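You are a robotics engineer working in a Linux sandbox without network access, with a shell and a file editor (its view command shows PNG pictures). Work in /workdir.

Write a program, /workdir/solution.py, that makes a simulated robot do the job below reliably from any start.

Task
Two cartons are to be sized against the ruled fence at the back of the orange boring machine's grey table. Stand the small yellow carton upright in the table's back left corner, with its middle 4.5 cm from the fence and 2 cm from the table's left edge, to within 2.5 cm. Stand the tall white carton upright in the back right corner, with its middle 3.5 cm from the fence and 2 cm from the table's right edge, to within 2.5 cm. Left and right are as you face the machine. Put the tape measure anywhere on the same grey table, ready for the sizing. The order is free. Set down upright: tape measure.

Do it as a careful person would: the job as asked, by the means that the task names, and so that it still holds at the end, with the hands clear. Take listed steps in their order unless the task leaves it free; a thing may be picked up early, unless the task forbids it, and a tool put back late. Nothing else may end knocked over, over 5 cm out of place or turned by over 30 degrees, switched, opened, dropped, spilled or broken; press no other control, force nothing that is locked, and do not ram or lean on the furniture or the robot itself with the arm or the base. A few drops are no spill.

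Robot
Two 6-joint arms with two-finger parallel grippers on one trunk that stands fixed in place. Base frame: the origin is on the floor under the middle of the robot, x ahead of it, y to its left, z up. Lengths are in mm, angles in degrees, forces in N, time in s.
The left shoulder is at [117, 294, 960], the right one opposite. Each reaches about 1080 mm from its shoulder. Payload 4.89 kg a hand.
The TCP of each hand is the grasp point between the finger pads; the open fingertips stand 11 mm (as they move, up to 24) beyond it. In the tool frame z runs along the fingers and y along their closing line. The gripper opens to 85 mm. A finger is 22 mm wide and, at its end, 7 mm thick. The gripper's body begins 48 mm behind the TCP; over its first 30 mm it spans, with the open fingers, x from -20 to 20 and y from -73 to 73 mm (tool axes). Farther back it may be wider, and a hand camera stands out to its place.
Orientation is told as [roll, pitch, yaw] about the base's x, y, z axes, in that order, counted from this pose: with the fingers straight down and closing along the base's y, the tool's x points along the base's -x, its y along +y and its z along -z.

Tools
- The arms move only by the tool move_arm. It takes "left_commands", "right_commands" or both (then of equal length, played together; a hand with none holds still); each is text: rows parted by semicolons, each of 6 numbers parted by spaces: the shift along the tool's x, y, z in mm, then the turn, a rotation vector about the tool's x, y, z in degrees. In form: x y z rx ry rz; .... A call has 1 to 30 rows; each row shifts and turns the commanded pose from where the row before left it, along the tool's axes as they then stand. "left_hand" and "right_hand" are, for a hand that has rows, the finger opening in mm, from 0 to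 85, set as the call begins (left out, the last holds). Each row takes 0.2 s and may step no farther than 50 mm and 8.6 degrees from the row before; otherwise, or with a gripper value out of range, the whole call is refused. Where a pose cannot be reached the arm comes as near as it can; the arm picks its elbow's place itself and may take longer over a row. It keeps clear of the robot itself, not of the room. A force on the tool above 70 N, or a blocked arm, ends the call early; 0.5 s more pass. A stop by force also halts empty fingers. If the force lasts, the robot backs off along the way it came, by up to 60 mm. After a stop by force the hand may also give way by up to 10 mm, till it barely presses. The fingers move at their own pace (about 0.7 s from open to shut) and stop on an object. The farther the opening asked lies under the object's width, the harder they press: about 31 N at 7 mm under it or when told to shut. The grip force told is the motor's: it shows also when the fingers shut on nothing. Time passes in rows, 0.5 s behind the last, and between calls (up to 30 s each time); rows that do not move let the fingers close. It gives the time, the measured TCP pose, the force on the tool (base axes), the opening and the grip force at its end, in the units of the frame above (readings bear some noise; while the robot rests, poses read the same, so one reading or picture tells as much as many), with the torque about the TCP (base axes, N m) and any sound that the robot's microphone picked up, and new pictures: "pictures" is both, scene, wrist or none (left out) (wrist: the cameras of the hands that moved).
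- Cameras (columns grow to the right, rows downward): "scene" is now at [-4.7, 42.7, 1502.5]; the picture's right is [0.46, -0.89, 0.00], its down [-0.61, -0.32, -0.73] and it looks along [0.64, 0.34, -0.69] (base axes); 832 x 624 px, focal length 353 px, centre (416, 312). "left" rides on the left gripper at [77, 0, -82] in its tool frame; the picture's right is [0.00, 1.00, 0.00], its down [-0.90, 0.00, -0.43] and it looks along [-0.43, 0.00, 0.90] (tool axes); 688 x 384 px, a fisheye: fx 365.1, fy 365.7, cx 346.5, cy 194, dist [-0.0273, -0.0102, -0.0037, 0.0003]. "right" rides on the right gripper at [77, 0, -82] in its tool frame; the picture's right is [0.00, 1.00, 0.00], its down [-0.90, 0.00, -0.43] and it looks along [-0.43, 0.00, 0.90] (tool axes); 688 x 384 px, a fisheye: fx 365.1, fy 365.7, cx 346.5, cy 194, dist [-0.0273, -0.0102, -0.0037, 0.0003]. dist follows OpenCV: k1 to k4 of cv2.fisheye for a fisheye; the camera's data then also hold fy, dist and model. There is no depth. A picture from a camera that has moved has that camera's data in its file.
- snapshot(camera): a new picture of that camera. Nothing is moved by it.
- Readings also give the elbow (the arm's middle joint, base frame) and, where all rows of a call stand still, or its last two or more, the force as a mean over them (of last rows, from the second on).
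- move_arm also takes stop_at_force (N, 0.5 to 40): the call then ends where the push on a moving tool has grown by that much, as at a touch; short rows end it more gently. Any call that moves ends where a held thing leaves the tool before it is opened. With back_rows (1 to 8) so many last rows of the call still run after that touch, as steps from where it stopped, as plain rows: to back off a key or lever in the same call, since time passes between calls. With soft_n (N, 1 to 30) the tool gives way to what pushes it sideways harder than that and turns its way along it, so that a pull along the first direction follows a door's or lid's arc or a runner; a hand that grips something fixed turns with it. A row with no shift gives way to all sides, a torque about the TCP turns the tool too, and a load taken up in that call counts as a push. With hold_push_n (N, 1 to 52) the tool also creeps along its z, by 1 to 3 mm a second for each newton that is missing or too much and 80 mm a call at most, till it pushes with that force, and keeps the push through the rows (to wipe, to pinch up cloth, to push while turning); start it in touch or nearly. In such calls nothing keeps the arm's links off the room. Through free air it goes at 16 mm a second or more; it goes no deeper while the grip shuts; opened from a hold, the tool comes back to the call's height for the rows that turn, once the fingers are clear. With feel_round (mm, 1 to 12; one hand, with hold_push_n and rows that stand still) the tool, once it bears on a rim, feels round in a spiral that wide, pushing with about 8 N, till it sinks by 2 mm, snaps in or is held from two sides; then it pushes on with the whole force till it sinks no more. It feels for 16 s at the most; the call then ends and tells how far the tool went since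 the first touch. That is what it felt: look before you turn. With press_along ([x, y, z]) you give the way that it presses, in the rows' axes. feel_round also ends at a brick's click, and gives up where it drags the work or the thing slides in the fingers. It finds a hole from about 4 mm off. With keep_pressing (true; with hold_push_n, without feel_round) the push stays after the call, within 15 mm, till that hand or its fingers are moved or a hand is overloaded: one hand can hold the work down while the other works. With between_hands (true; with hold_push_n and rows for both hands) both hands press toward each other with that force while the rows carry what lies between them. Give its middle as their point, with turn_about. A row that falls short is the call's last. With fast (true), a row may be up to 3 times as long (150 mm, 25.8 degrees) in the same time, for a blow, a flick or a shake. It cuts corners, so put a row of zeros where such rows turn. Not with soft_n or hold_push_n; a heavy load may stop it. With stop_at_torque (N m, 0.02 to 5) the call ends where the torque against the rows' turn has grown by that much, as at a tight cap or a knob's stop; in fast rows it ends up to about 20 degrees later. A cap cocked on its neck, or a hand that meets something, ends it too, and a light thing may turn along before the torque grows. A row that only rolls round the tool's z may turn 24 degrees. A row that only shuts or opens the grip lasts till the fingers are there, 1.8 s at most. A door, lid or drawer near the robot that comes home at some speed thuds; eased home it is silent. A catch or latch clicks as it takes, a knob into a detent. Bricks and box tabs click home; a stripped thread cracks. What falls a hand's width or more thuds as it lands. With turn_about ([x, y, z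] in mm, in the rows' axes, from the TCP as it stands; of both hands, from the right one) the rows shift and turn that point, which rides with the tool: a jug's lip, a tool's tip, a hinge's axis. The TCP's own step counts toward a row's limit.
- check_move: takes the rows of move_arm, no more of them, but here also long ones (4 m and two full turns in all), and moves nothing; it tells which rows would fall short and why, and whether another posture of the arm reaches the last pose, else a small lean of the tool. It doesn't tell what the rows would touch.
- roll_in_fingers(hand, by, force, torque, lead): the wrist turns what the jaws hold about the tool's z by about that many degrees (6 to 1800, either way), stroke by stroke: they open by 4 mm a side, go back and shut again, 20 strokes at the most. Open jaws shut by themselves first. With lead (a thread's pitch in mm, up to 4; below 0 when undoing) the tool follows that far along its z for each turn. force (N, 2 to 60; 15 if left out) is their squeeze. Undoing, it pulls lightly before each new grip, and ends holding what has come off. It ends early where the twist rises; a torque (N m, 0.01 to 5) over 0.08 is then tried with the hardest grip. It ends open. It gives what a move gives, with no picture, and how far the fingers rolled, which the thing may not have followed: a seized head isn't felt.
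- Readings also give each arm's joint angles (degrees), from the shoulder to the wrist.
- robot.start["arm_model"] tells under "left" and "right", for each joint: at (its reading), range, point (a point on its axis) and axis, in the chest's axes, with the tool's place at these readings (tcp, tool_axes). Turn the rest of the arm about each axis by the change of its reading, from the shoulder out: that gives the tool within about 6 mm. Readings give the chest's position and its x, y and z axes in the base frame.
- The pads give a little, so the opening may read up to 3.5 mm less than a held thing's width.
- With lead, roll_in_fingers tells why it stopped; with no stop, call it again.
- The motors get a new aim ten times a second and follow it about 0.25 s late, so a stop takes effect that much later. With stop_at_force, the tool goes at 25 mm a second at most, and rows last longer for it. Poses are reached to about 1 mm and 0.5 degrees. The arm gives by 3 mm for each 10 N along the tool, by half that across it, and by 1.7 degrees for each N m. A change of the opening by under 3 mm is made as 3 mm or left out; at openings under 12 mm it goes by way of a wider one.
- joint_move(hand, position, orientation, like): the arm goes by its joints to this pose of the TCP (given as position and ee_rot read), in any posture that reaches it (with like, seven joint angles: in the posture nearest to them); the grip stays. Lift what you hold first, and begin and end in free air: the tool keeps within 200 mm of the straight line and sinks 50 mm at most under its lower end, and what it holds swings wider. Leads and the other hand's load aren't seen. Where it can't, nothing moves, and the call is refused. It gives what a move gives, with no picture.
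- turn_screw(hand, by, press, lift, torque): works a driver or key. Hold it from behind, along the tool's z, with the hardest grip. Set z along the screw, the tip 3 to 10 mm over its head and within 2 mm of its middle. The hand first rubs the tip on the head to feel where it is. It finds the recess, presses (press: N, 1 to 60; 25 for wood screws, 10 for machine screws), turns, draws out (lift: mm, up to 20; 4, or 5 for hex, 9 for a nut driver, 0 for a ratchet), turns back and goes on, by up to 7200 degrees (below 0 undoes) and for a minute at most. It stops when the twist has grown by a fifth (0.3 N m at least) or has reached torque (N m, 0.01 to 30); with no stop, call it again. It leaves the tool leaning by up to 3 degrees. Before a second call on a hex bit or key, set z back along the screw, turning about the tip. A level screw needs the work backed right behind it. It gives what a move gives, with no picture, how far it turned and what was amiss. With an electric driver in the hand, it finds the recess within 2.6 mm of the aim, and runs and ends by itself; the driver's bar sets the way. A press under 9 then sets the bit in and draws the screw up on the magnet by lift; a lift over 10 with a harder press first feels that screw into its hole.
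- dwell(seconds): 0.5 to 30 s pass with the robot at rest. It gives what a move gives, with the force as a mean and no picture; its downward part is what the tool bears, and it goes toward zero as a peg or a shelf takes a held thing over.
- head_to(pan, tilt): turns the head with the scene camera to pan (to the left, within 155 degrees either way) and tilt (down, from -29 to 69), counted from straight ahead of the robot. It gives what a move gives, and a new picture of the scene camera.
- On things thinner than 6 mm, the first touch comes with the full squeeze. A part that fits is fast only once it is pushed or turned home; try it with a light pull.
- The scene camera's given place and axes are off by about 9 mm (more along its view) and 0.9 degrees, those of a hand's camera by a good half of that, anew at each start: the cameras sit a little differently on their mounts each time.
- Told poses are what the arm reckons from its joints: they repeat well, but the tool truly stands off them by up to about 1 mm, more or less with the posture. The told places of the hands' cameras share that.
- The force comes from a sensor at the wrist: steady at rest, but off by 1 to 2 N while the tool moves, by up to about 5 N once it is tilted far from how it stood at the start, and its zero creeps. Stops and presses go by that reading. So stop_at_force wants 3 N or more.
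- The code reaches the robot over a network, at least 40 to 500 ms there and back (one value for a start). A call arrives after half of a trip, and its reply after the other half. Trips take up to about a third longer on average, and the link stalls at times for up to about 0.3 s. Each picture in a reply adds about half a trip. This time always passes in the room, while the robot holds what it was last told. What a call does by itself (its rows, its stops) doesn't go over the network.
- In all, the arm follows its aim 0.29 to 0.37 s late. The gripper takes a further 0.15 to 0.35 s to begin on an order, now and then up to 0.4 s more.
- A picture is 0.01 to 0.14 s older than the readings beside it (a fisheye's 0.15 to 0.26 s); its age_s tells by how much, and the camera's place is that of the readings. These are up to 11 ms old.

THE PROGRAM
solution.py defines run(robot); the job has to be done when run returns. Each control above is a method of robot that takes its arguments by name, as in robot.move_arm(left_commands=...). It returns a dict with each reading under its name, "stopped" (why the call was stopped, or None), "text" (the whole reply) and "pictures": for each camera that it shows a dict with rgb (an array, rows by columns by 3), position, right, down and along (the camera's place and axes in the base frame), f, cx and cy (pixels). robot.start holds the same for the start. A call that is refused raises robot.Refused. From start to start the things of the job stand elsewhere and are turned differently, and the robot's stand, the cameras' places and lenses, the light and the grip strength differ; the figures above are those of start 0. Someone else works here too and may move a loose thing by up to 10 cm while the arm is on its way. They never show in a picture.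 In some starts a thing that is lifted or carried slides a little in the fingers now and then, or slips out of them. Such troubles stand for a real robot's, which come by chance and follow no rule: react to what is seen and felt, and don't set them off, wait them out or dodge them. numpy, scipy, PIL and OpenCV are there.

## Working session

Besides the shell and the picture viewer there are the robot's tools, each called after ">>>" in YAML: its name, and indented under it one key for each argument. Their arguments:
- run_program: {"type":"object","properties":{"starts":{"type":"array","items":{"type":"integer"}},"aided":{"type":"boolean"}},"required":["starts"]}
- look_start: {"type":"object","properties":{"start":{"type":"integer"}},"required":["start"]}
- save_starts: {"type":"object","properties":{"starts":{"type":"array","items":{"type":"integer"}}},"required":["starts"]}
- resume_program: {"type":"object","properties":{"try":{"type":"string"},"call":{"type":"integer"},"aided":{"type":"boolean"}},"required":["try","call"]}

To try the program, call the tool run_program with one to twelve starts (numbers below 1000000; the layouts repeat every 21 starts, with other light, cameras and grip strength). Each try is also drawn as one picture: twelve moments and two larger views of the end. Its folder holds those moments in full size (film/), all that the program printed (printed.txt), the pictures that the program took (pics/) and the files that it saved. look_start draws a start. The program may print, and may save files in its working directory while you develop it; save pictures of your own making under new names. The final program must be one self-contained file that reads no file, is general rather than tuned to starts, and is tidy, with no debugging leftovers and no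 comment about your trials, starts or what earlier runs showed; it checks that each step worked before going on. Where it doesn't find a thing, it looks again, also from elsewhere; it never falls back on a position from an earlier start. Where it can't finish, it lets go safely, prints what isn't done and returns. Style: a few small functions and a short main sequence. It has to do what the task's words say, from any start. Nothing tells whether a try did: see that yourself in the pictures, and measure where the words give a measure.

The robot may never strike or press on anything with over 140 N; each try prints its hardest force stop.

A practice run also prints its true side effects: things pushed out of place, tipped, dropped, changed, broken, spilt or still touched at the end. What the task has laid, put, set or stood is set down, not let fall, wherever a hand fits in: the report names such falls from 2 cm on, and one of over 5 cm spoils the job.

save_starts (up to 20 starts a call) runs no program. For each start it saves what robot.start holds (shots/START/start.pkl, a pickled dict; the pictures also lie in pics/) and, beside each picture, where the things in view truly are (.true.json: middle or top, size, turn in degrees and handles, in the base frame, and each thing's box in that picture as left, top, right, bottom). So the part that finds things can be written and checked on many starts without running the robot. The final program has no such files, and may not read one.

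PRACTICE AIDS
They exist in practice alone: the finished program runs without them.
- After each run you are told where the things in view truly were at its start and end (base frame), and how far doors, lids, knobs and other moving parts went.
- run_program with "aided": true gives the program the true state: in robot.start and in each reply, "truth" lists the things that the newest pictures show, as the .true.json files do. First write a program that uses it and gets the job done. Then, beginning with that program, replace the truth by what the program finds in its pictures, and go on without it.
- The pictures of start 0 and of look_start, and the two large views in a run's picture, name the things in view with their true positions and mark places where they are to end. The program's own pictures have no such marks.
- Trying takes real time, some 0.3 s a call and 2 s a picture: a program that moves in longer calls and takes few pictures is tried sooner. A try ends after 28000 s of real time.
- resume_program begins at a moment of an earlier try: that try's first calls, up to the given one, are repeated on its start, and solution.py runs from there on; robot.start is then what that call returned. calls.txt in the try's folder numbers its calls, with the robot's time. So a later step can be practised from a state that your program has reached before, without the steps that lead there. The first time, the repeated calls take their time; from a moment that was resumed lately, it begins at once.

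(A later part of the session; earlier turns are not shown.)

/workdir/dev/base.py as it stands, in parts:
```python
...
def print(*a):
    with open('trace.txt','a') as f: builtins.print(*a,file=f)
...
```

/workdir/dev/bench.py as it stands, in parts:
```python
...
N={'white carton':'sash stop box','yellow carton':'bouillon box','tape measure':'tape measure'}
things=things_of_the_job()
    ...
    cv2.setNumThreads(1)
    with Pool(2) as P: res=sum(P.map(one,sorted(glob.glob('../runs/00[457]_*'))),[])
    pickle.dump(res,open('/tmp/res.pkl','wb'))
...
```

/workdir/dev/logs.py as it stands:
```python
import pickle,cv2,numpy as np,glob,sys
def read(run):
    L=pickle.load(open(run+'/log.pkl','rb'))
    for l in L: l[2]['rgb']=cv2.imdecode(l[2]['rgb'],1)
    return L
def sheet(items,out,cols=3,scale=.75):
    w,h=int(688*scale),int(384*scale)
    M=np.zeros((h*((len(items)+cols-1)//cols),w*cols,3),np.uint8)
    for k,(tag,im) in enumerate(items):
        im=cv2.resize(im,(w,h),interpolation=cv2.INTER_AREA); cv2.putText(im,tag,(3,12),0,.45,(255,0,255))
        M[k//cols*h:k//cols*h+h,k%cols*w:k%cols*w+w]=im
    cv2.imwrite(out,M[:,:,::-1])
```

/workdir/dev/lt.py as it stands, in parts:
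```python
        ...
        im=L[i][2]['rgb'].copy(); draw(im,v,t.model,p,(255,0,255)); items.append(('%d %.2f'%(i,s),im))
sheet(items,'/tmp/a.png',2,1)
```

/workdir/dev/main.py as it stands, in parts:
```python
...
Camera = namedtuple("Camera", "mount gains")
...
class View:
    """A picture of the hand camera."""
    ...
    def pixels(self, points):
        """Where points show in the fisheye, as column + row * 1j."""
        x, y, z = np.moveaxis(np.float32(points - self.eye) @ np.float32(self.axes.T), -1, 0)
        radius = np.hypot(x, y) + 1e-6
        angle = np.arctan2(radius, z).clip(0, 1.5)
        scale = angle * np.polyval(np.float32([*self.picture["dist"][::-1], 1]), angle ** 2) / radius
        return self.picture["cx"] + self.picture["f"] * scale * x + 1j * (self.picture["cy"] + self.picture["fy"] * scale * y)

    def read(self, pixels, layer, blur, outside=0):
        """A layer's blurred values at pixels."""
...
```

>>> run_program:
  starts: [1,5,8,9,13,17]
  aided: true

```text
start 1: the program ran to its end; ended at 227 s after 122 calls; force stops 0; side effects: none; picture: runs/010_start1/film.png
truly, at the start (base frame, mm): bouillon box middle [625.0, 282.0, 896.0], turned 180.0 degrees; hinge borer table top [910.0, 250.0, 900.0], turned -90.0 degrees; sash stop box middle [620.0, 91.0, 927.0], turned 180.0 degrees; tape measure middle [622.0, 184.0, 893.0], turned 63.0 degrees; shop rag middle [747.0, -112.0, 861.0], its own corners [[637.0, 3.0, 861.0], [615.0, -195.0, 861.0], [850.0, -222.0, 861.0], [874.0, -24.0, 860.0]], 100% lying open
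truly, at the end (base frame, mm): bouillon box middle [986.0, 506.0, 936.0], turned 180.0 degrees; hinge borer table top [910.0, 250.0, 900.0], turned -90.0 degrees; sash stop box middle [995.0, -8.0, 967.0], turned 180.0 degrees; tape measure middle [839.0, 149.0, 933.0], turned 0.0 degrees; cherry cleat middle [675.0, -410.0, 907.0], turned -86.0 degrees; maple cleat middle [675.0, -410.0, 888.0], turned -88.0 degrees; oak cleat middle [675.0, -410.0, 869.0], turned -90.0 degrees; drill press power switch middle [849.0, -395.0, 1262.0], turned to -0.0 degrees (shut 0.0, open 50.0)
truly, parts that move: hinge borer power switch turns from 0 (shut) to 50 (open) degrees: -0 at the start, -0 to -0 on the way, -0 at the end; hinge borer quill slides from 0 (shut) to 92 (open) mm: -0 at the start, -0 to -0 on the way, -0 at the end; hinge borer bit turns from 0 (shut) to 360 (open) degrees: 0 at the start, 0 to 0 on the way, 0 at the end; hinge borer lever turns from 0 (shut) to 65 (open) degrees: -0 at the start, -0 to -0 on the way, -0 at the end; hinge borer left fence stop slides from 0 (shut) to 140 (open) mm: 55 at the start, 55 to 55 on the way, 55 at the end; hinge borer right fence stop slides from 0 (shut) to 140 (open) mm: 55 at the start, 55 to 55 on the way, 55 at the end; drill press power switch turns from 0 (shut) to 50 (open) degrees: -0 at the start, -0 to -0 on the way, -0 at the end; butt hinges drawer slides from 0 (shut) to 360 (open) mm: 0 at the start, 0 to 0 on the way, 0 at the end
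The white carton stands in its place.
The tape measure stands in its place.
The yellow carton stands in its place.

start 5: the program ran to its end; ended at 335 s after 164 calls; force stops 0; side effects: none; picture: runs/010_start5/film.png
truly, at the start (base frame, mm): bouillon box middle [668.0, 640.0, 896.0], turned 180.0 degrees; hinge borer table top [910.0, 300.0, 900.0], turned -90.0 degrees; sash stop box middle [637.0, 486.0, 927.0], turned 180.0 degrees; tape measure middle [635.0, 321.0, 893.0], turned -141.0 degrees
truly, at the end (base frame, mm): bouillon box middle [986.0, 556.0, 936.0], turned 180.0 degrees; hinge borer table top [910.0, 300.0, 900.0], turned -90.0 degrees; sash stop box middle [992.0, 40.0, 967.0], turned 180.0 degrees; tape measure middle [840.0, 198.0, 933.0], turned 180.0 degrees; cherry cleat middle [675.0, -360.0, 907.0], turned -86.0 degrees; maple cleat middle [675.0, -360.0, 888.0], turned -88.0 degrees; oak cleat middle [675.0, -360.0, 869.0], turned -90.0 degrees; drill press power switch middle [849.0, -345.0, 1262.0], turned to -0.0 degrees (shut 0.0, open 50.0); hinge borer power switch middle [909.0, 250.0, 1167.0], turned to -0.0 degrees (shut 0.0, open 50.0)
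truly, parts that move: hinge borer power switch turns from 0 (shut) to 50 (open) degrees: -0 at the start, -0 to -0 on the way, -0 at the end; hinge borer quill slides from 0 (shut) to 92 (open) mm: -0 at the start, -0 to -0 on the way, -0 at the end; hinge borer bit turns from 0 (shut) to 360 (open) degrees: 0 at the start, 0 to 0 on the way, 0 at the end; hinge borer lever turns from 0 (shut) to 65 (open) degrees: -0 at the start, -0 to -0 on the way, -0 at the end; hinge borer left fence stop slides from 0 (shut) to 140 (open) mm: 55 at the start, 55 to 55 on the way, 55 at the end; hinge borer right fence stop slides from 0 (shut) to 140 (open) mm: 55 at the start, 55 to 55 on the way, 55 at the end; butt hinges drawer slides from 0 (shut) to 360 (open) mm: 0 at the start, 0 to 0 on the way, 0 at the end; drill press bit turns from 0 (shut) to 360 (open) degrees: 0 at the start, 0 to 0 on the way, 0 at the end
The white carton stands in its place.
The tape measure stands in its place.
The yellow carton stands in its place.

start 8: the program ran to its end; ended at 180 s after 93 calls; force stops 0; side effects: none; picture: runs/010_start8/film.png
truly, at the start (base frame, mm): bouillon box middle [672.0, 436.0, 896.0], turned 180.0 degrees; hinge borer table top [960.0, 300.0, 900.0], turned -90.0 degrees; sash stop box middle [671.0, 190.0, 927.0], turned 180.0 degrees; tape measure middle [680.0, 305.0, 893.0], turned -88.0 degrees; shop rag middle [797.0, -62.0, 861.0], its own corners [[687.0, 53.0, 861.0], [665.0, -145.0, 861.0], [900.0, -172.0, 861.0], [924.0, 26.0, 860.0]], 100% lying open
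truly, at the end (base frame, mm): bouillon box middle [1036.0, 557.0, 936.0], turned -180.0 degrees; hinge borer table top [960.0, 300.0, 900.0], turned -90.0 degrees; sash stop box middle [1045.0, 42.0, 967.0], turned 180.0 degrees; tape measure middle [890.0, 200.0, 933.0], turned 0.0 degrees; cherry cleat middle [725.0, -360.0, 907.0], turned -86.0 degrees; maple cleat middle [725.0, -360.0, 888.0], turned -88.0 degrees
truly, parts that move: hinge borer power switch turns from 0 (shut) to 50 (open) degrees: -0 at the start, -0 to -0 on the way, -0 at the end; hinge borer quill slides from 0 (shut) to 92 (open) mm: -0 at the start, -0 to -0 on the way, -0 at the end; hinge borer bit turns from 0 (shut) to 360 (open) degrees: 0 at the start, 0 to 0 on the way, 0 at the end; hinge borer lever turns from 0 (shut) to 65 (open) degrees: -0 at the start, -0 to -0 on the way, -0 at the end; hinge borer left fence stop slides from 0 (shut) to 140 (open) mm: 55 at the start, 55 to 55 on the way, 55 at the end; hinge borer right fence stop slides from 0 (shut) to 140 (open) mm: 55 at the start, 55 to 55 on the way, 55 at the end; butt hinges drawer slides from 0 (shut) to 360 (open) mm: 0 at the start, 0 to 0 on the way, 0 at the end; drill press bit turns from 0 (shut) to 360 (open) degrees: 0 at the start, 0 to 0 on the way, 0 at the end
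The white carton stands in its place.
The tape measure stands in its place.
The yellow carton stands in its place.

start 9: the program ran to its end; ended at 327 s after 153 calls; force stops 0; side effects: stock cube box tipped; picture: runs/010_start9/film.png
truly, at the start (base frame, mm): bouillon box middle [620.0, 253.0, 896.0], turned 180.0 degrees; hinge borer table top [910.0, 250.0, 900.0], turned -90.0 degrees; sash stop box middle [610.0, 34.0, 927.0], turned 180.0 degrees; tape measure middle [630.0, 165.0, 893.0], turned -49.0 degrees; hinge borer power switch middle [909.0, 200.0, 1167.0], turned to -0.0 degrees (shut 0.0, open 50.0)
truly, at the end (base frame, mm): 
truly, parts that move: hinge borer power switch turns from 0 (shut) to 50 (open) degrees: -0 at the start, -0 to -0 on the way, -0 at the end; drill press power switch turns from 0 (shut) to 50 (open) degrees: -0 at the start, -0 to -0 on the way, -0 at the end; hinge borer quill slides from 0 (shut) to 92 (open) mm: -0 at the start, -0 to -0 on the way, -0 at the end; hinge borer bit turns from 0 (shut) to 360 (open) degrees: 0 at the start, 0 to 0 on the way, 0 at the end; hinge borer lever turns from 0 (shut) to 65 (open) degrees: -0 at the start, -0 to -0 on the way, -0 at the end; hinge borer left fence stop slides from 0 (shut) to 140 (open) mm: 55 at the start, 55 to 55 on the way, 55 at the end; hinge borer right fence stop slides from 0 (shut) to 140 (open) mm: 55 at the start, 55 to 55 on the way, 55 at the end; butt hinges drawer slides from 0 (shut) to 360 (open) mm: 0 at the start, 0 to 0 on the way, 0 at the end
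The white carton stands in its place.
The tape measure stands in its place.
The yellow carton stands in its place.

start 13: the program ran to its end; ended at 188 s after 86 calls; force stops 0; side effects: none; picture: runs/010_start13/film.png
truly, at the start (base frame, mm): bouillon box middle [750.0, 543.0, 896.0], turned 180.0 degrees; hinge borer table top [910.0, 250.0, 900.0], turned -90.0 degrees; sash stop box middle [622.0, 100.0, 927.0], turned 180.0 degrees; tape measure middle [649.0, 528.0, 893.0], turned 52.0 degrees
truly, at the end (base frame, mm): bouillon box middle [985.0, 508.0, 936.0], turned -180.0 degrees; hinge borer table top [910.0, 250.0, 900.0], turned -90.0 degrees; sash stop box middle [994.0, -7.0, 967.0], turned -180.0 degrees; tape measure middle [841.0, 150.0, 933.0], turned 0.0 degrees; cherry cleat middle [675.0, -410.0, 907.0], turned -86.0 degrees; maple cleat middle [675.0, -410.0, 888.0], turned -88.0 degrees; oak cleat middle [675.0, -410.0, 869.0], turned -90.0 degrees; drill press power switch middle [849.0, -395.0, 1262.0], turned to -0.0 degrees (shut 0.0, open 50.0)
truly, parts that move: hinge borer power switch turns from 0 (shut) to 50 (open) degrees: -0 at the start, -0 to -0 on the way, -0 at the end; hinge borer quill slides from 0 (shut) to 92 (open) mm: -0 at the start, -0 to -0 on the way, -0 at the end; hinge borer bit turns from 0 (shut) to 360 (open) degrees: 0 at the start, 0 to 0 on the way, 0 at the end; hinge borer lever turns from 0 (shut) to 65 (open) degrees: -0 at the start, -0 to -0 on the way, -0 at the end; hinge borer left fence stop slides from 0 (shut) to 140 (open) mm: 55 at the start, 55 to 55 on the way, 55 at the end; hinge borer right fence stop slides from 0 (shut) to 140 (open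) mm: 55 at the start, 55 to 55 on the way, 55 at the end; drill press power switch turns from 0 (shut) to 50 (open) degrees: -0 at the start, -0 to -0 on the way, -0 at the end; butt hinges drawer slides from 0 (shut) to 360 (open) mm: 0 at the start, 0 to 0 on the way, 0 at the end
The white carton stands in its place.
The tape measure stands in its place.
The yellow carton stands in its place.

start 17: the program ran to its end; ended at 232 s after 104 calls; force stops 0; side effects: none; picture: runs/010_start17/film.png
truly, at the start (base frame, mm): bouillon box middle [807.0, 711.0, 896.0], turned 180.0 degrees; hinge borer table top [910.0, 250.0, 900.0], turned -90.0 degrees; sash stop box middle [640.0, 230.0, 927.0], turned 180.0 degrees; tape measure middle [726.0, 561.0, 893.0], turned -6.0 degrees; shop rag middle [747.0, -112.0, 861.0], its own corners [[637.0, 3.0, 861.0], [615.0, -195.0, 861.0], [850.0, -222.0, 861.0], [874.0, -24.0, 860.0]], 100% lying open
truly, at the end (base frame, mm): bouillon box middle [986.0, 506.0, 936.0], turned 180.0 degrees; hinge borer table top [910.0, 250.0, 900.0], turned -90.0 degrees; sash stop box middle [995.0, -7.0, 967.0], turned -180.0 degrees; tape measure middle [840.0, 149.0, 933.0], turned 1.0 degrees; cherry cleat middle [675.0, -410.0, 907.0], turned -86.0 degrees; maple cleat middle [675.0, -410.0, 888.0], turned -88.0 degrees; oak cleat middle [675.0, -410.0, 869.0], turned -90.0 degrees
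truly, parts that move: hinge borer power switch turns from 0 (shut) to 50 (open) degrees: -0 at the start, -0 to -0 on the way, -0 at the end; hinge borer quill slides from 0 (shut) to 92 (open) mm: -0 at the start, -0 to -0 on the way, -0 at the end; hinge borer bit turns from 0 (shut) to 360 (open) degrees: 0 at the start, 0 to 0 on the way, 0 at the end; hinge borer lever turns from 0 (shut) to 65 (open) degrees: -0 at the start, -0 to -0 on the way, -0 at the end; hinge borer left fence stop slides from 0 (shut) to 140 (open) mm: 55 at the start, 55 to 55 on the way, 55 at the end; hinge borer right fence stop slides from 0 (shut) to 140 (open) mm: 55 at the start, 55 to 55 on the way, 55 at the end; drill press power switch turns from 0 (shut) to 50 (open) degrees: -0 at the start, -0 to -0 on the way, -0 at the end; butt hinges drawer slides from 0 (shut) to 360 (open) mm: 0 at the start, 0 to 0 on the way, 0 at the end
The white carton stands in its place.
The tape measure stands in its place.
The yellow carton stands in its place.
```

```bash
cd /workdir; cut -c1-190 runs/010_start9/trace.txt; echo; grep -v detect runs/010_start5/trace.txt | cut -c1-170 | head -40
```

```text
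      detect white carton 0.58 [611.  29. 928.] up[0. 0. 1.] yaw177
      detect tape measure 0.42 [633. 159. 894.] up[0. 0. 1.] yaw-51
      detect yellow carton 0.50 [620. 249. 896.] up[0. 0. 1.] yaw-0
survey                 #1-9 15s cpu4.0 True [1035.  249.  900.] up[0. 0. 1.] yaw-0 [ 0.5  0.3  0.4 -1.9 -0.1  5.4] [14.4 14.1 13.3]
      detect* white carton 0.64 [610.  33. 928.] up[0. 0. 1.] yaw-180
      detect tape measure 0.46 [630. 165. 894.] up[0. 0. 1.] yaw-49
      detect yellow carton 0.53 [618. 254. 896.] up[0. 0. 1.] yaw-179
white find             #9-13 25s cpu6.0 True [610.  33. 928.] up[0. 0. 1.] yaw-180 TRUE [610.  34. 927.] y180.0 t0
white plan             #13-24 25s cpu0.6 35.0 [ 0.  0. 54.] lean50 yaw0 via [ 745.   33. 1046.] to [994.  -8. 979.] up[0. 0. 1.] yaw180 lean50 yaw-0
white still_there      #25-26 39s cpu0.2 True TRUE [610.  34. 927.] y180.0 t0
white pick_up          #24-29 47s cpu0.2 True 37.1 26.5 TRUE [610.  33. 928.] y-180.0 t0
carry                  #29-31 56s cpu0.0 34.6
      stop 32 57.6 [994.4, -7.9, 1033.4] [-2.2, -0.6, -1.7] stopped in row 3 (left hand): the force on the tool changed by as much as was as
white set_down         #31-32 58s cpu0.0 TRUE [945.  -8. 976.] y-180.0 t25
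      detect* white carton 0.57 [913.  -9. 968.] up[0. 0. 1.] yaw179
      detect* white carton 0.62 [914.  -9. 968.] up[0. 0. 1.] yaw179
white find             #34-42 76s cpu8.5 True [914.  -9. 968.] up[0. 0. 1.] yaw179 TRUE [914.  -8. 967.] y-180.0 t0
white plan             #42-53 76s cpu0.6 35.0 [ 0.  0. 54.] lean50 yaw-1 via [ 914.   29. 1046.] to [994.  -8. 979.] up[ 0. -0.  1.] yaw180 lean50 yaw-0
white still_there      #54-55 88s cpu0.2 True TRUE [914.  -8. 967.] y-180.0 t0
white pick_up          #53-58 96s cpu0.2 True 36.7 21.1 TRUE [914.  -9. 968.] y179.0 t0
carry                  #58-60 102s cpu0.0 36.7
      stop 61 103.8 [993.4, -7.9, 1023.2] [-2.7, -0.9, -1.5] stopped in row 5 (left hand): the force on the tool changed by as much as was as
white set_down         #60-61 104s cpu0.0 TRUE [993.  -8. 968.] y-180.0 t0
      detect* white carton 0.51 [995.  -9. 968.] up[0. 0. 1.] yaw0
white find             #63-67 114s cpu4.2 True [995.  -9. 968.] up[0. 0. 1.] yaw0 TRUE [993.  -8. 967.] y-180.0 t0
      detect* tape measure 0.37 [630. 163. 894.] up[-0.  0.  1.] yaw130
      detect yellow carton 0.61 [619. 253. 896.] up[ 0. -0.  1.] yaw180
tape find              #67-71 123s cpu5.2 True [630. 163. 894.] up[-0.  0.  1.] yaw130 TRUE [630. 165. 893.] y-49.0 t1
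tape plan              #71-72 123s cpu1.1 32.0 [0. 0. 3.] lean10 yaw-50 via [745. 163. 960.] to [840. 149. 946.] up[-0. -0.  1.] yaw180 lean10 yaw-0
tape still_there       #73-74 134s cpu0.2 True TRUE [630. 165. 893.] y-49.0 t1
tape pick_up           #72-77 142s cpu0.2 True 32.0 17.7 TRUE [630. 165. 894.] y-50.0 t0
carry                  #77-79 150s cpu0.0 32.0
      stop 80 152.1 [840.3, 149.6, 935.7] [-0.9, 0.0, -1.6] stopped in row 6 (left hand): the force on the tool changed by as much as was as
tape set_down          #79-80 152s cpu0.0 TRUE [839. 150. 934.] y0.0 t0
      detect white carton 0.28 [994. -20. 968.] up[0. 0. 1.] yaw-16
      detect* tape measure 0.55 [841. 148. 934.] up[0. 0. 1.] yaw1
tape find              #82-86 161s cpu4.6 True [841. 148. 934.] up[0. 0. 1.] yaw1 TRUE [839. 150. 933.] y0.0 t1
      detect tape measure 0.33 [845. 146. 934.] up[0. 0. 1.] yaw-5
      detect* yellow carton 0.55 [619. 251. 896.] up[ 0. -0.  1.] yaw180
yellow find            #86-90 171s cpu5.4 True [619. 251. 896.] up[ 0. -0.  1.] yaw180 TRUE [620. 253. 896.] y180.0 t0
yellow plan            #90-93 171s cpu0.2 24.0 [ 0.  0. 12.] lean10 yaw-0 via [745. 251. 972.] to [985. 507. 948.] up[-0. -0.  1.] yaw180 lean10 yaw-0
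yellow still_there     #94-95 181s cpu0.2 True TRUE [620. 253. 896.] y180.0 t0
yellow pick_up         #93-98 189s cpu0.2 True 23.8 13.9 TRUE [620. 252. 896.] y-180.0 t0
      stop 100 199.0 [977.6, 506.0, 964.3] [-0.3, -1.2, 1.5] stopped in row 11 (left hand): the force on the tool changed by as much as was a
carry                  #98-100 199s cpu0.0 23.8
      stop 101 200.4 [977.3, 507.0, 963.9] [-0.9, -0.3, 0.8] stopped in row 3 (left hand): the force on the tool changed by as much as was as
yellow set_down        #100-101 200s cpu0.0 TRUE [949. 507. 944.] y-1.0 t90
      detect tape measure 0.42 [839. 149. 934.] up[0. 0. 1.] yaw13
      detect* yellow carton 0.41 [946. 507. 944.] up[-1.  0.  0.] yaw180
yellow find            #103-107 210s cpu4.3 True [946. 507. 944.] up[-1.  0.  0.] yaw180 TRUE [949. 507. 944.] y-139.0 t90
yellow plan            #107-108 210s cpu0.2 24.0 [-20.    0.1   9. ] lean50 yaw-0 via [915. 469. 977.] to [770. 269. 948.] up[0. 0. 1.] yaw-90 lean-40 yaw90
yellow still_there     #109-110 218s cpu0.1 True TRUE [949. 507. 944.] y-139.0 t90
yellow pick_up         #108-113 226s cpu0.2 True 23.8 14.0 TRUE [949. 507. 944.] y-95.0 t90
carry                  #113-115 234s cpu0.0 23.8
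      stop 116 235.7 [770.8, 278.2, 966.2] [0.4, 0.9, 0.9] stopped in row 3 (left hand): the force on the tool changed by as much as was as
yellow set_down        #115-116 236s cpu0.0 TRUE [771. 265. 938.] y90.0 t180
      detect tape measure 0.52 [840. 148. 934.] up[ 0. -0.  1.] yaw-2
      detect* yellow carton 0.55 [770. 265. 936.] up[0. 0. 1.] yaw91
yellow find            #118-122 247s cpu5.4 True [770. 265. 936.] up[0. 0. 1.] yaw91 TRUE [771. 265. 938.] y90.0 t180
yellow plan            #122-126 247s cpu0.3 24.0 [ 0.  0. 12.] lean10 yaw91 via [770. 265. 972.] to [985. 507. 948.] up[0. 0. 1.] yaw-0 lean10 yaw-0
yellow still_there     #127-128 259s cpu0.2 True TRUE [771. 265. 938.] y90.0 t180
yellow pick_up         #126-131 267s cpu0.2 True 23.8 13.6 TRUE [770. 265. 936.] y91.0 t180
carry                  #131-133 275s cpu0.0 23.8
      stop 134 277.0 [985.0, 506.4, 948.5] [-0.9, -0.3, 0.0] stopped in row 6 (left hand): the force on the tool changed by as much as was as
yellow set_down        #133-134 277s cpu0.0 TRUE [986. 506. 936.] y0.0 t180
      detect tape measure 0.39 [838. 150. 934.] up[0. 0. 1.] yaw13
      detect* yellow carton 0.41 [986. 507. 936.] up[0. 0. 1.] yaw-180
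yellow find            #136-140 287s cpu4.9 True [986. 507. 936.] up[0. 0. 1.] yaw-180 TRUE [986. 506. 936.] y0.0 t180
      detect* white carton 0.53 [995.  -9. 968.] up[0. 0. 1.] yaw0
white find             #140-144 298s cpu4.7 True [995.  -9. 968.] up[0. 0. 1.] yaw0 TRUE [993.  -8. 967.] y-180.0 t0
      detect* tape measure 0.57 [840. 148. 934.] up[0. 0. 1.] yaw0
      detect yellow carton 0.32 [986. 513. 936.] up[-0. -0.  1.] yaw-175
tape find              #144-148 308s cpu4.9 True [840. 148. 934.] up[0. 0. 1.] yaw0 TRUE [839. 150. 933.] y0.0 t1
      detect tape measure 0.39 [838. 151. 934.] up[-0. -0.  1.] yaw13
      detect* yellow carton 0.41 [985. 507. 936.] up[0. 0. 1.] yaw-179
yellow find            #148-152 319s cpu4.8 True [985. 507. 936.] up[0. 0. 1.] yaw-179 TRUE [986. 506. 936.] y0.0 t180

survey                 #1-9 15s cpu4.0 True [1035.  297.  900.] up[0. 0. 1.] yaw-0 [ 0.6  0.5 -0.1 -0.3  3.8  7.6] [8.7 9.4 9.7]
white find             #9-13 24s cpu5.5 True [636. 485. 928.] up[0. 0. 1.] yaw-180 TRUE [637. 486. 927.] y180.0 t0
white plan             #13-15 24s cpu0.9 35.0 [ 0.  0. 51.] lean40 yaw0 via [ 770.  319. 1042.] to [992.  41. 980.] up[0. 0. 1.] yaw180 lean40 yaw-0
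white still_there      #16-17 34s cpu0.2 True TRUE [637. 486. 927.] y180.0 t0
white pick_up          #15-20 42s cpu0.2 True 36.0 18.0 TRUE [638. 486. 928.] y-180.0 t0
carry                  #20-23 53s cpu0.0 34.3
white set_down         #23-24 56s cpu0.0 TRUE [935.  44. 959.] y180.0 t67
white find             #26-30 64s cpu4.1 True [943.  42. 935.] up[-1.  0.  0.] yaw-4 TRUE [944.  43. 935.] y-94.0 t90
white plan             #30-41 64s cpu2.6 35.0 [ 0.  0. 24.] lean20 yaw-4 via [934.  78. 983.] to [770. 319. 947.] up[-1.  0.  0.] yaw90 lean20 yaw90
white still_there      #42-43 76s cpu0.2 True TRUE [944.  43. 935.] y-94.0 t90
white pick_up          #41-46 83s cpu0.2 True 34.3 12.7 TRUE [944.  42. 935.] y-93.0 t90
carry                  #46-48 91s cpu0.0 34.3
      stop 49 92.7 [770.3, 319.2, 959.0] [1.1, 0.1, -0.1] stopped in row 6 (left hand): the force on the tool changed by as much as was as
white set_down         #48-49 93s cpu0.0 TRUE [771. 321. 935.] y2.0 t90
white find             #51-55 103s cpu5.6 True [770. 321. 935.] up[ 1.  0. -0.] yaw88 TRUE [770. 321. 935.] y9.0 t90
white plan             #55-56 103s cpu0.3 35.0 [ 0.8 28.  18. ] lean-30 yaw88 via [ 771.  349. 1010.] to [770. 319. 980.] up[ 0. -0.  1.] yaw180 lean60 yaw-0
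white still_there      #57-58 114s cpu0.2 True TRUE [770. 321. 935.] y9.0 t90
white pick_up          #56-61 120s cpu0.2 True 34.3 12.4 TRUE [770. 320. 935.] y154.0 t90
carry                  #61-63 128s cpu0.0 34.3
      stop 64 130.3 [753.2, 319.3, 995.1] [2.4, 3.8, 1.1] stopped in row 6 (left hand): the force on the tool changed by as much as was as
white set_down         #63-64 130s cpu0.0 TRUE [771. 319. 968.] y180.0 t0
white find             #66-70 139s cpu5.5 True [770. 319. 968.] up[0. 0. 1.] yaw179 TRUE [771. 319. 967.] y179.0 t0
white plan             #70-74 139s cpu0.6 35.0 [ 0.  0. 51.] lean40 yaw-1 via [ 770.  319. 1042.] to [992.  41. 980.] up[0. 0. 1.] yaw180 lean40 yaw-0
white still_there      #75-76 149s cpu0.2 True TRUE [771. 319. 967.] y179.0 t0
white pick_up          #74-79 157s cpu0.2 True 35.5 17.7 TRUE [771. 319. 968.] y179.0 t0
      stop 81 164.5 [964.8, 40.3, 1041.3] [2.1, 2.0, 0.6] stopped in row 6 (left hand): the force on the tool changed by as much as was as
carry                  #79-81 164s cpu0.0 34.0
      stop 82 165.7 [963.9, 40.2, 1041.3] [2.1, 2.6, 1.0] stopped in row 3 (left hand): the force on the tool changed by as much as was as
white set_down         #81-82 166s cpu0.0 TRUE [922.  42. 971.] y179.0 t7
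white find             #84-88 174s cpu3.6 True [912.  41. 968.] up[0. 0. 1.] yaw178 TRUE [913.  42. 967.] y178.0 t0
white plan             #88-97 174s cpu0.5 35.0 [ 0.  0. 51.] lean40 yaw-2 via [ 912.   78. 1042.] to [992.  41. 980.] up[ 0. -0.  1.] yaw180 lean40 yaw-0
white still_there      #98-99 182s cpu0.2 True TRUE [913.  42. 967.] y178.0 t0
white pick_up          #97-102 190s cpu0.2 True 35.5 18.5 TRUE [913.  41. 968.] y178.0 t0
carry                  #102-104 196s cpu0.0 35.5
      stop 105 197.3 [991.9, 40.5, 1018.8] [1.5, 2.2, 1.6] stopped in row 5 (left hand): the force on the tool changed by as much as was as
white set_down         #104-105 197s cpu0.0 TRUE [992.  40. 968.] y180.0 t0
white find             #107-111 206s cpu3.4 True [993.  39. 968.] up[0. 0. 1.] yaw-0 TRUE [992.  40. 967.] y180.0 t0
tape find              #111-115 215s cpu5.9 True [635. 320. 894.] up[0. 0. 1.] yaw-142 TRUE [635. 321. 893.] y-141.0 t1
tape plan              #115-116 215s cpu1.0 32.0 [0. 0. 0.] lean10 yaw38 via [745. 320. 958.] to [839. 199. 946.] up[ 0. -0.  1.] yaw180 lean10 yaw-0
tape still_there       #117-118 225s cpu0.2 True TRUE [635. 321. 893.] y-141.0 t1
```

View /workdir/runs/010_start9/film.png

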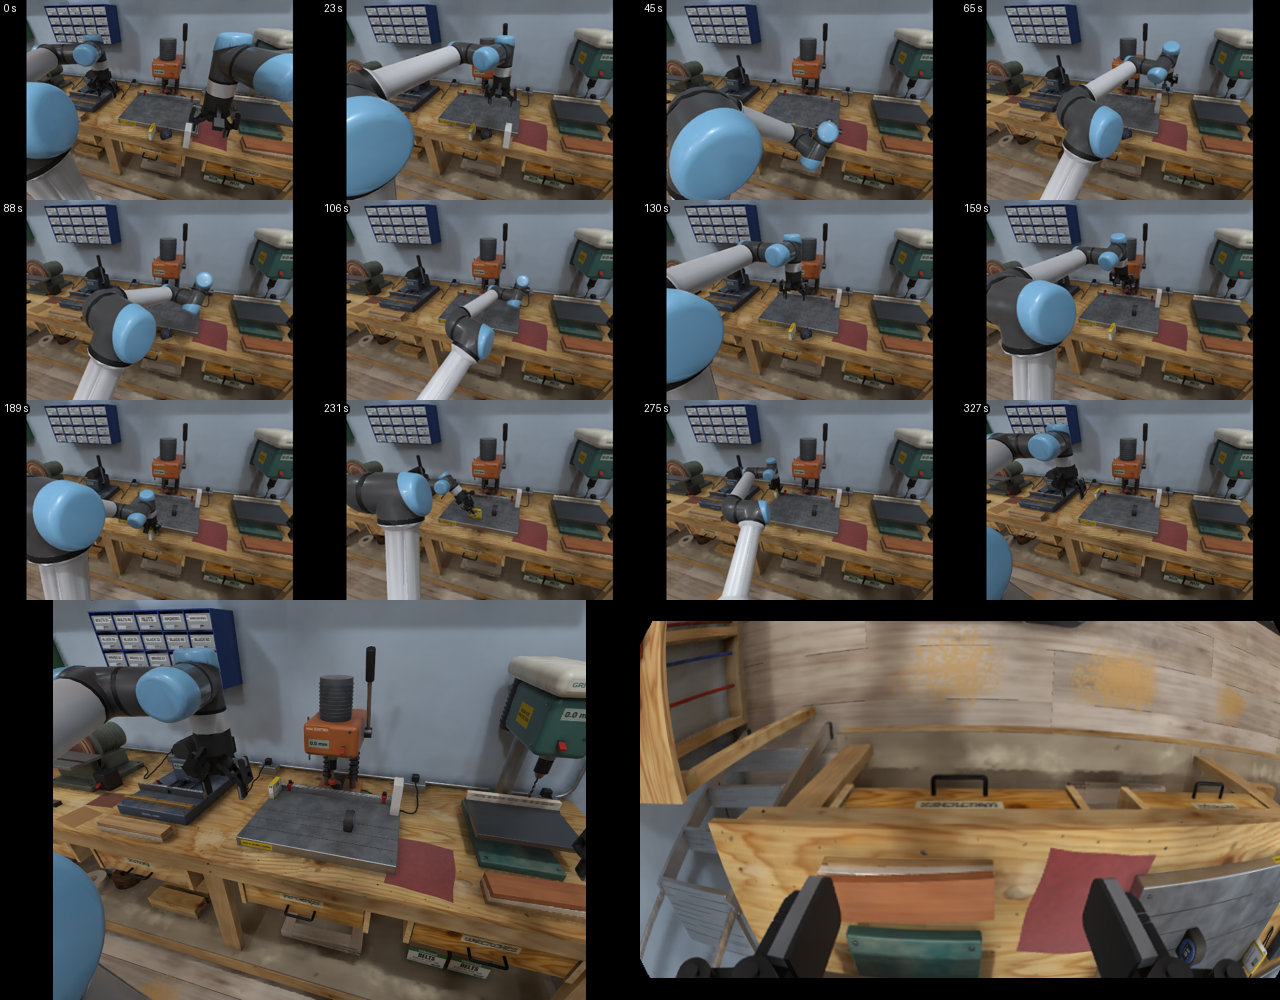

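```bash
cd /workdir/dev; cat > lv2.py <<'E'
from bench import *
# usage: lv2.py run thing idx...: zoomed crops round the true thing
L=read('../runs/'+sys.argv[1]); t=things[int(sys.argv[2])]; out=[]
if len(sys.argv)==3: print(' '.join('%d:%s#%d'%(i,l[0].replace(' ','_'),l[4]['n']) for i,l in enumerate(L))); sys.exit()
for i in map(int,sys.argv[3:]):
    l=L[i]; v=View(l[2],Camera(*l[4]['camera'])); tt=[x for x in l[3] if x['name']==N[t.name]][0]; c=v.pixels(np.array(tt['centre']))
    im=cv2.resize(cv2.getRectSubPix(l[2]['rgb'],(130,170),(float(c.real),float(c.imag))),None,fx=2.4,fy=2.4,interpolation=cv2.INTER_CUBIC)
    im=np.uint8(np.clip(im*np.array(l[4]['camera'][1])*255*1.1,0,255)); cv2.putText(im,'%d t%s'%(i,tt['tilt']),(3,14),0,.5,(255,0,255)); out.append(im)
while len(out)%5: out.append(out[0]*0)
cv2.imwrite('/tmp/a.png',np.vstack([np.hstack(out[i:i+5]) for i in range(0,len(out),5)])[:,:,::-1])
E
python3 lv2.py 010_start9 2; python3 lv2.py 010_start9 2 19 20 21 22 23 24 25 26 27 28 29 30 31 
```

```text
0:survey#3 1:survey#5 2:survey#7 3:survey#9 4:white_find#11 5:white_find#13 6:white_still_there#26 7:white_find#36 8:white_find#38 9:white_find#40 10:white_find#42 11:white_still_there#55 12:white_find#65 13:white_find#67 14:tape_find#69 15:tape_find#71 16:tape_still_there#74 17:tape_find#84 18:tape_find#86 19:yellow_find#88 20:yellow_find#90 21:yellow_still_there#95 22:yellow_find#105 23:yellow_find#107 24:yellow_still_there#110 25:yellow_find#120 26:yellow_find#122 27:yellow_still_there#128 28:yellow_find#138 29:yellow_find#140 30:white_find#142 31:white_find#144 32:tape_find#146 33:tape_find#148 34:yellow_find#150 35:yellow_find#152Traceback (most recent call last):
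  File "/workdir/dev/lv2.py", line 6, in <module>
    l=L[i]; v=View(l[2],Camera(*l[4]['camera'])); tt=[x for x in l[3] if x['name']==N[t.name]][0]; c=v.pixels(np.array(tt['centre']))
                                                     ~~~~~~~~~~~~~~~~~~~~~~~~~~~~~~~~~~~~~~~~~^^^
IndexError: list index out of range
```

View /tmp/a.png

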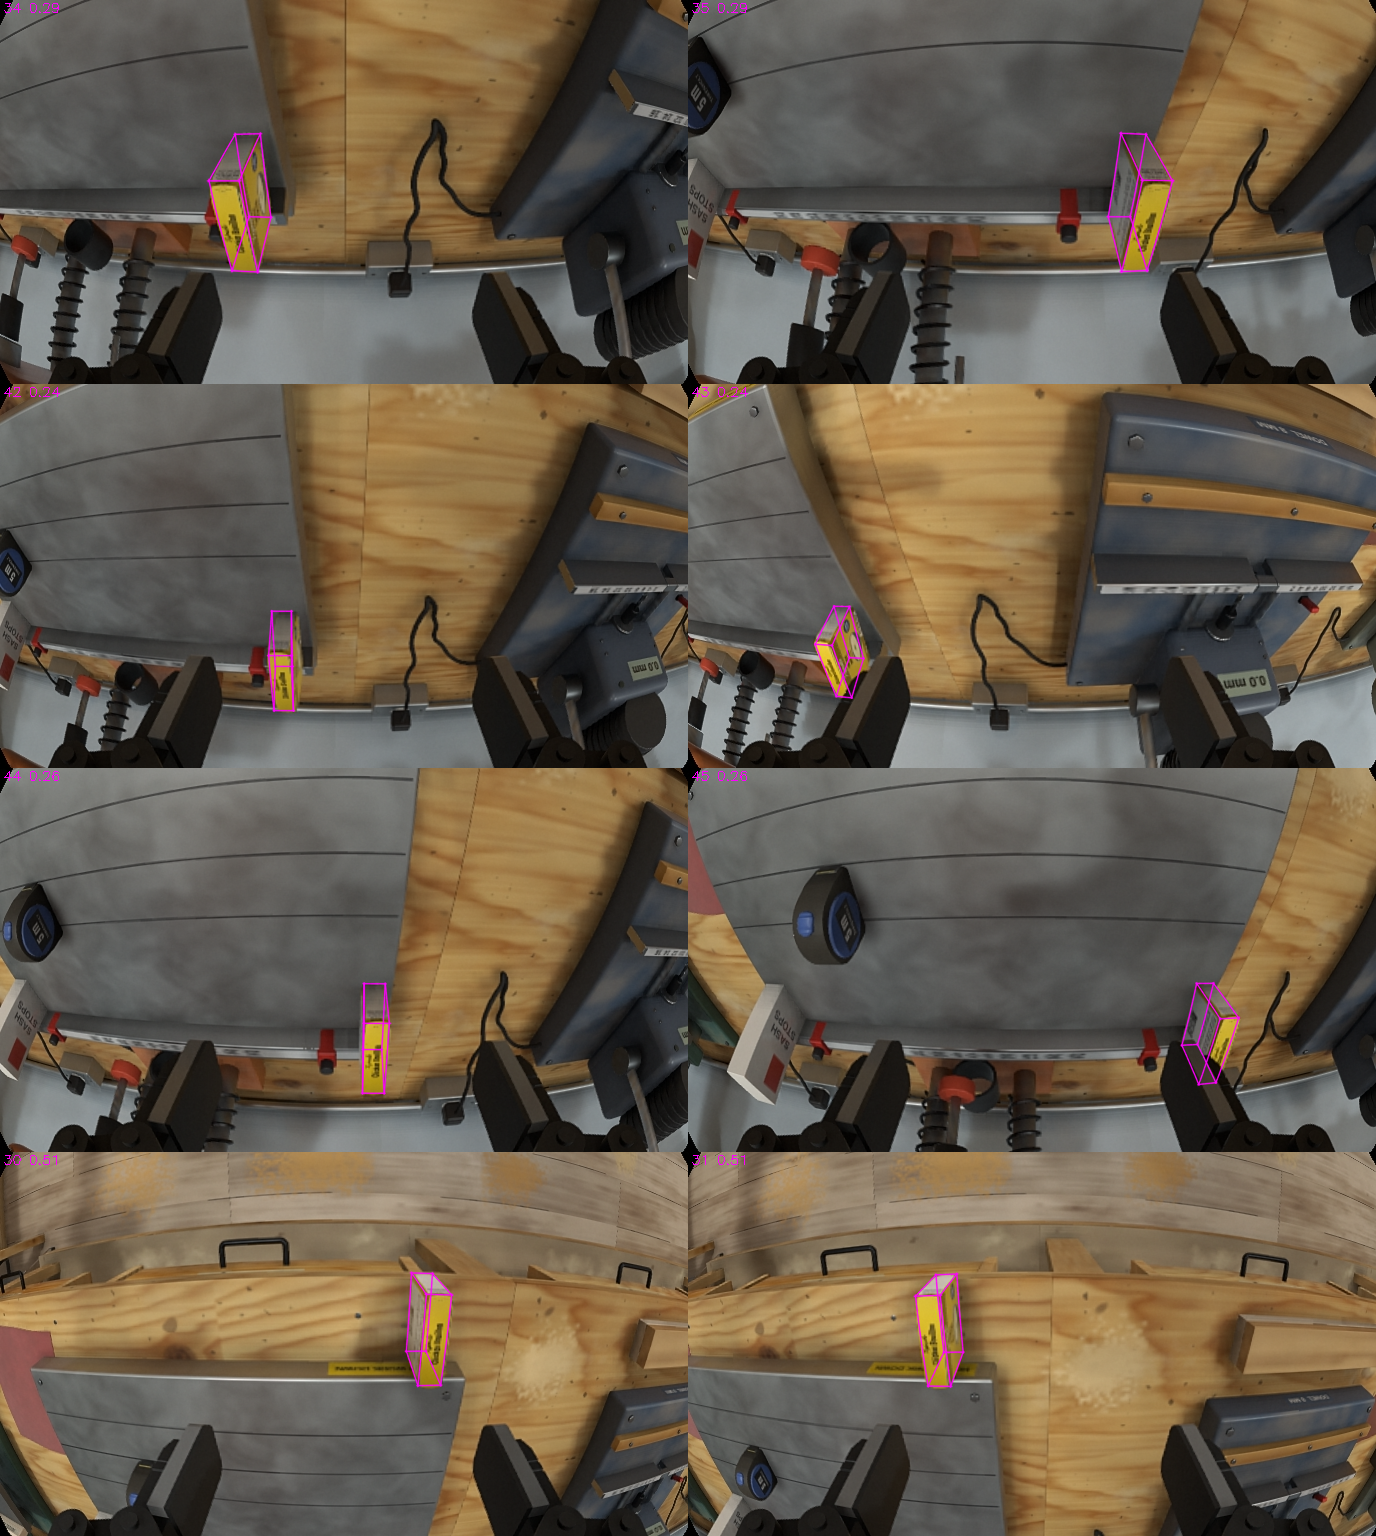

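```bash
cd /workdir/dev; python3 lv2.py 010_start9 2 19 20 22 23 24 25 26 27 28 29
```

```text
Traceback (most recent call last):
  File "/workdir/dev/lv2.py", line 6, in <module>
    l=L[i]; v=View(l[2],Camera(*l[4]['camera'])); tt=[x for x in l[3] if x['name']==N[t.name]][0]; c=v.pixels(np.array(tt['centre']))
                                                     ~~~~~~~~~~~~~~~~~~~~~~~~~~~~~~~~~~~~~~~~~^^^
IndexError: list index out of range
```

View /tmp/a.png

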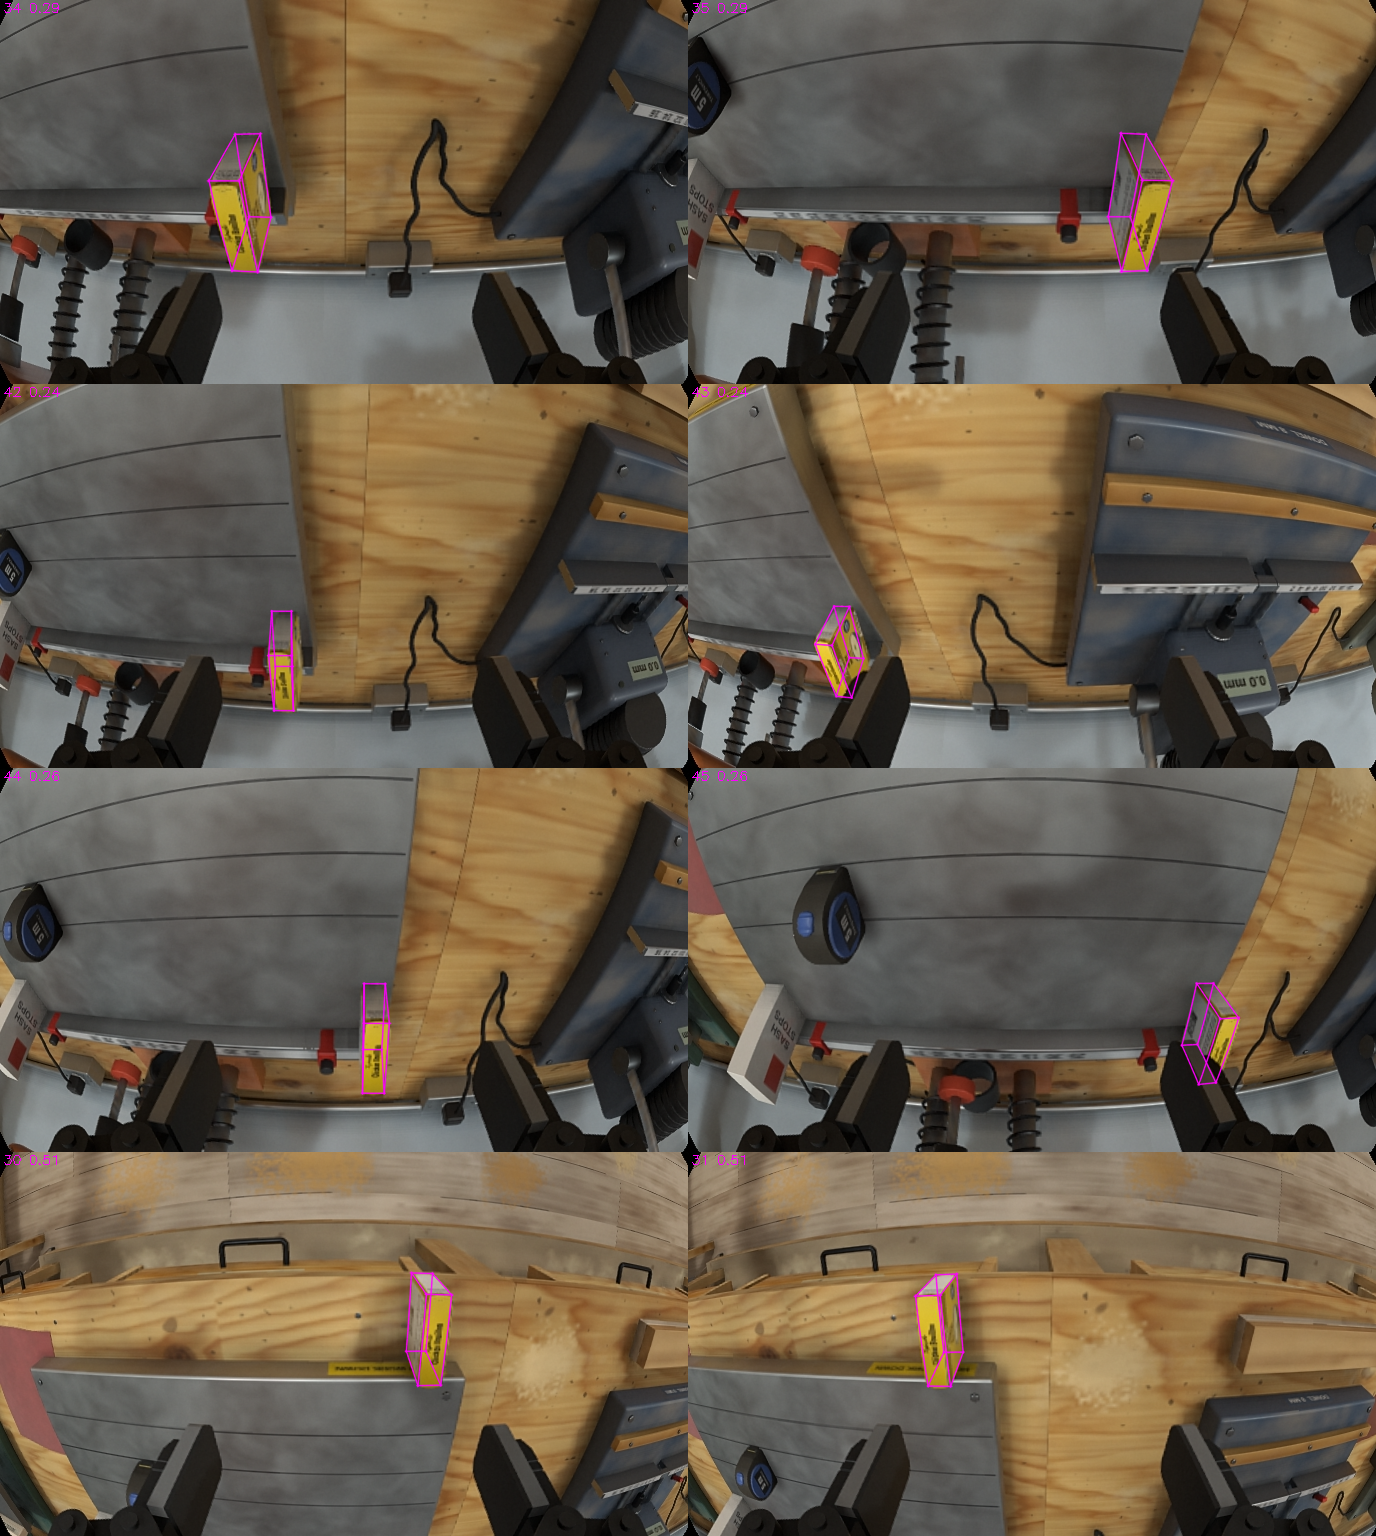

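```bash
cd /workdir/dev; python3 - <<'E'
from logs import read
L=read('../runs/010_start9')
for i in range(19,30): print(i,[(x['name'][:8],x.get('centre')) for x in L[i][3] or [] if 'box' in x['name'] or 'tape' in x['name']])
E
sed -i "s/tt=\[x for x in l\[3\] if x\['name'\]==N\[t.name\]\]\[0\];/tt=([x for x in l[3] if x['name']==N[t.name]] or [tt])[0];/" lv2.py; python3 lv2.py 010_start9 2 19 20 22 23 24 25 26 27 28 29 && echo ok
```

```text
19 [('bouillon', [620.0, 253.0, 896.0]), ('sash sto', [993.0, -8.0, 967.0]), ('tape mea', [839.0, 150.0, 933.0])]
20 [('bouillon', [620.0, 253.0, 896.0]), ('sash sto', [993.0, -8.0, 967.0]), ('tape mea', [839.0, 150.0, 933.0])]
21 [('bouillon', [620.0, 253.0, 896.0]), ('sash sto', [993.0, -8.0, 967.0]), ('tape mea', [839.0, 150.0, 933.0])]
22 [('bouillon', [949.0, 507.0, 944.0]), ('sash sto', [993.0, -8.0, 967.0]), ('tape mea', [839.0, 150.0, 933.0])]
23 [('bouillon', [949.0, 507.0, 944.0]), ('sash sto', [993.0, -8.0, 967.0]), ('tape mea', [839.0, 150.0, 933.0])]
24 [('bouillon', [949.0, 507.0, 944.0]), ('sash sto', [993.0, -8.0, 967.0]), ('tape mea', [839.0, 150.0, 933.0])]
25 []
26 []
27 []
28 []
29 []
ok
```

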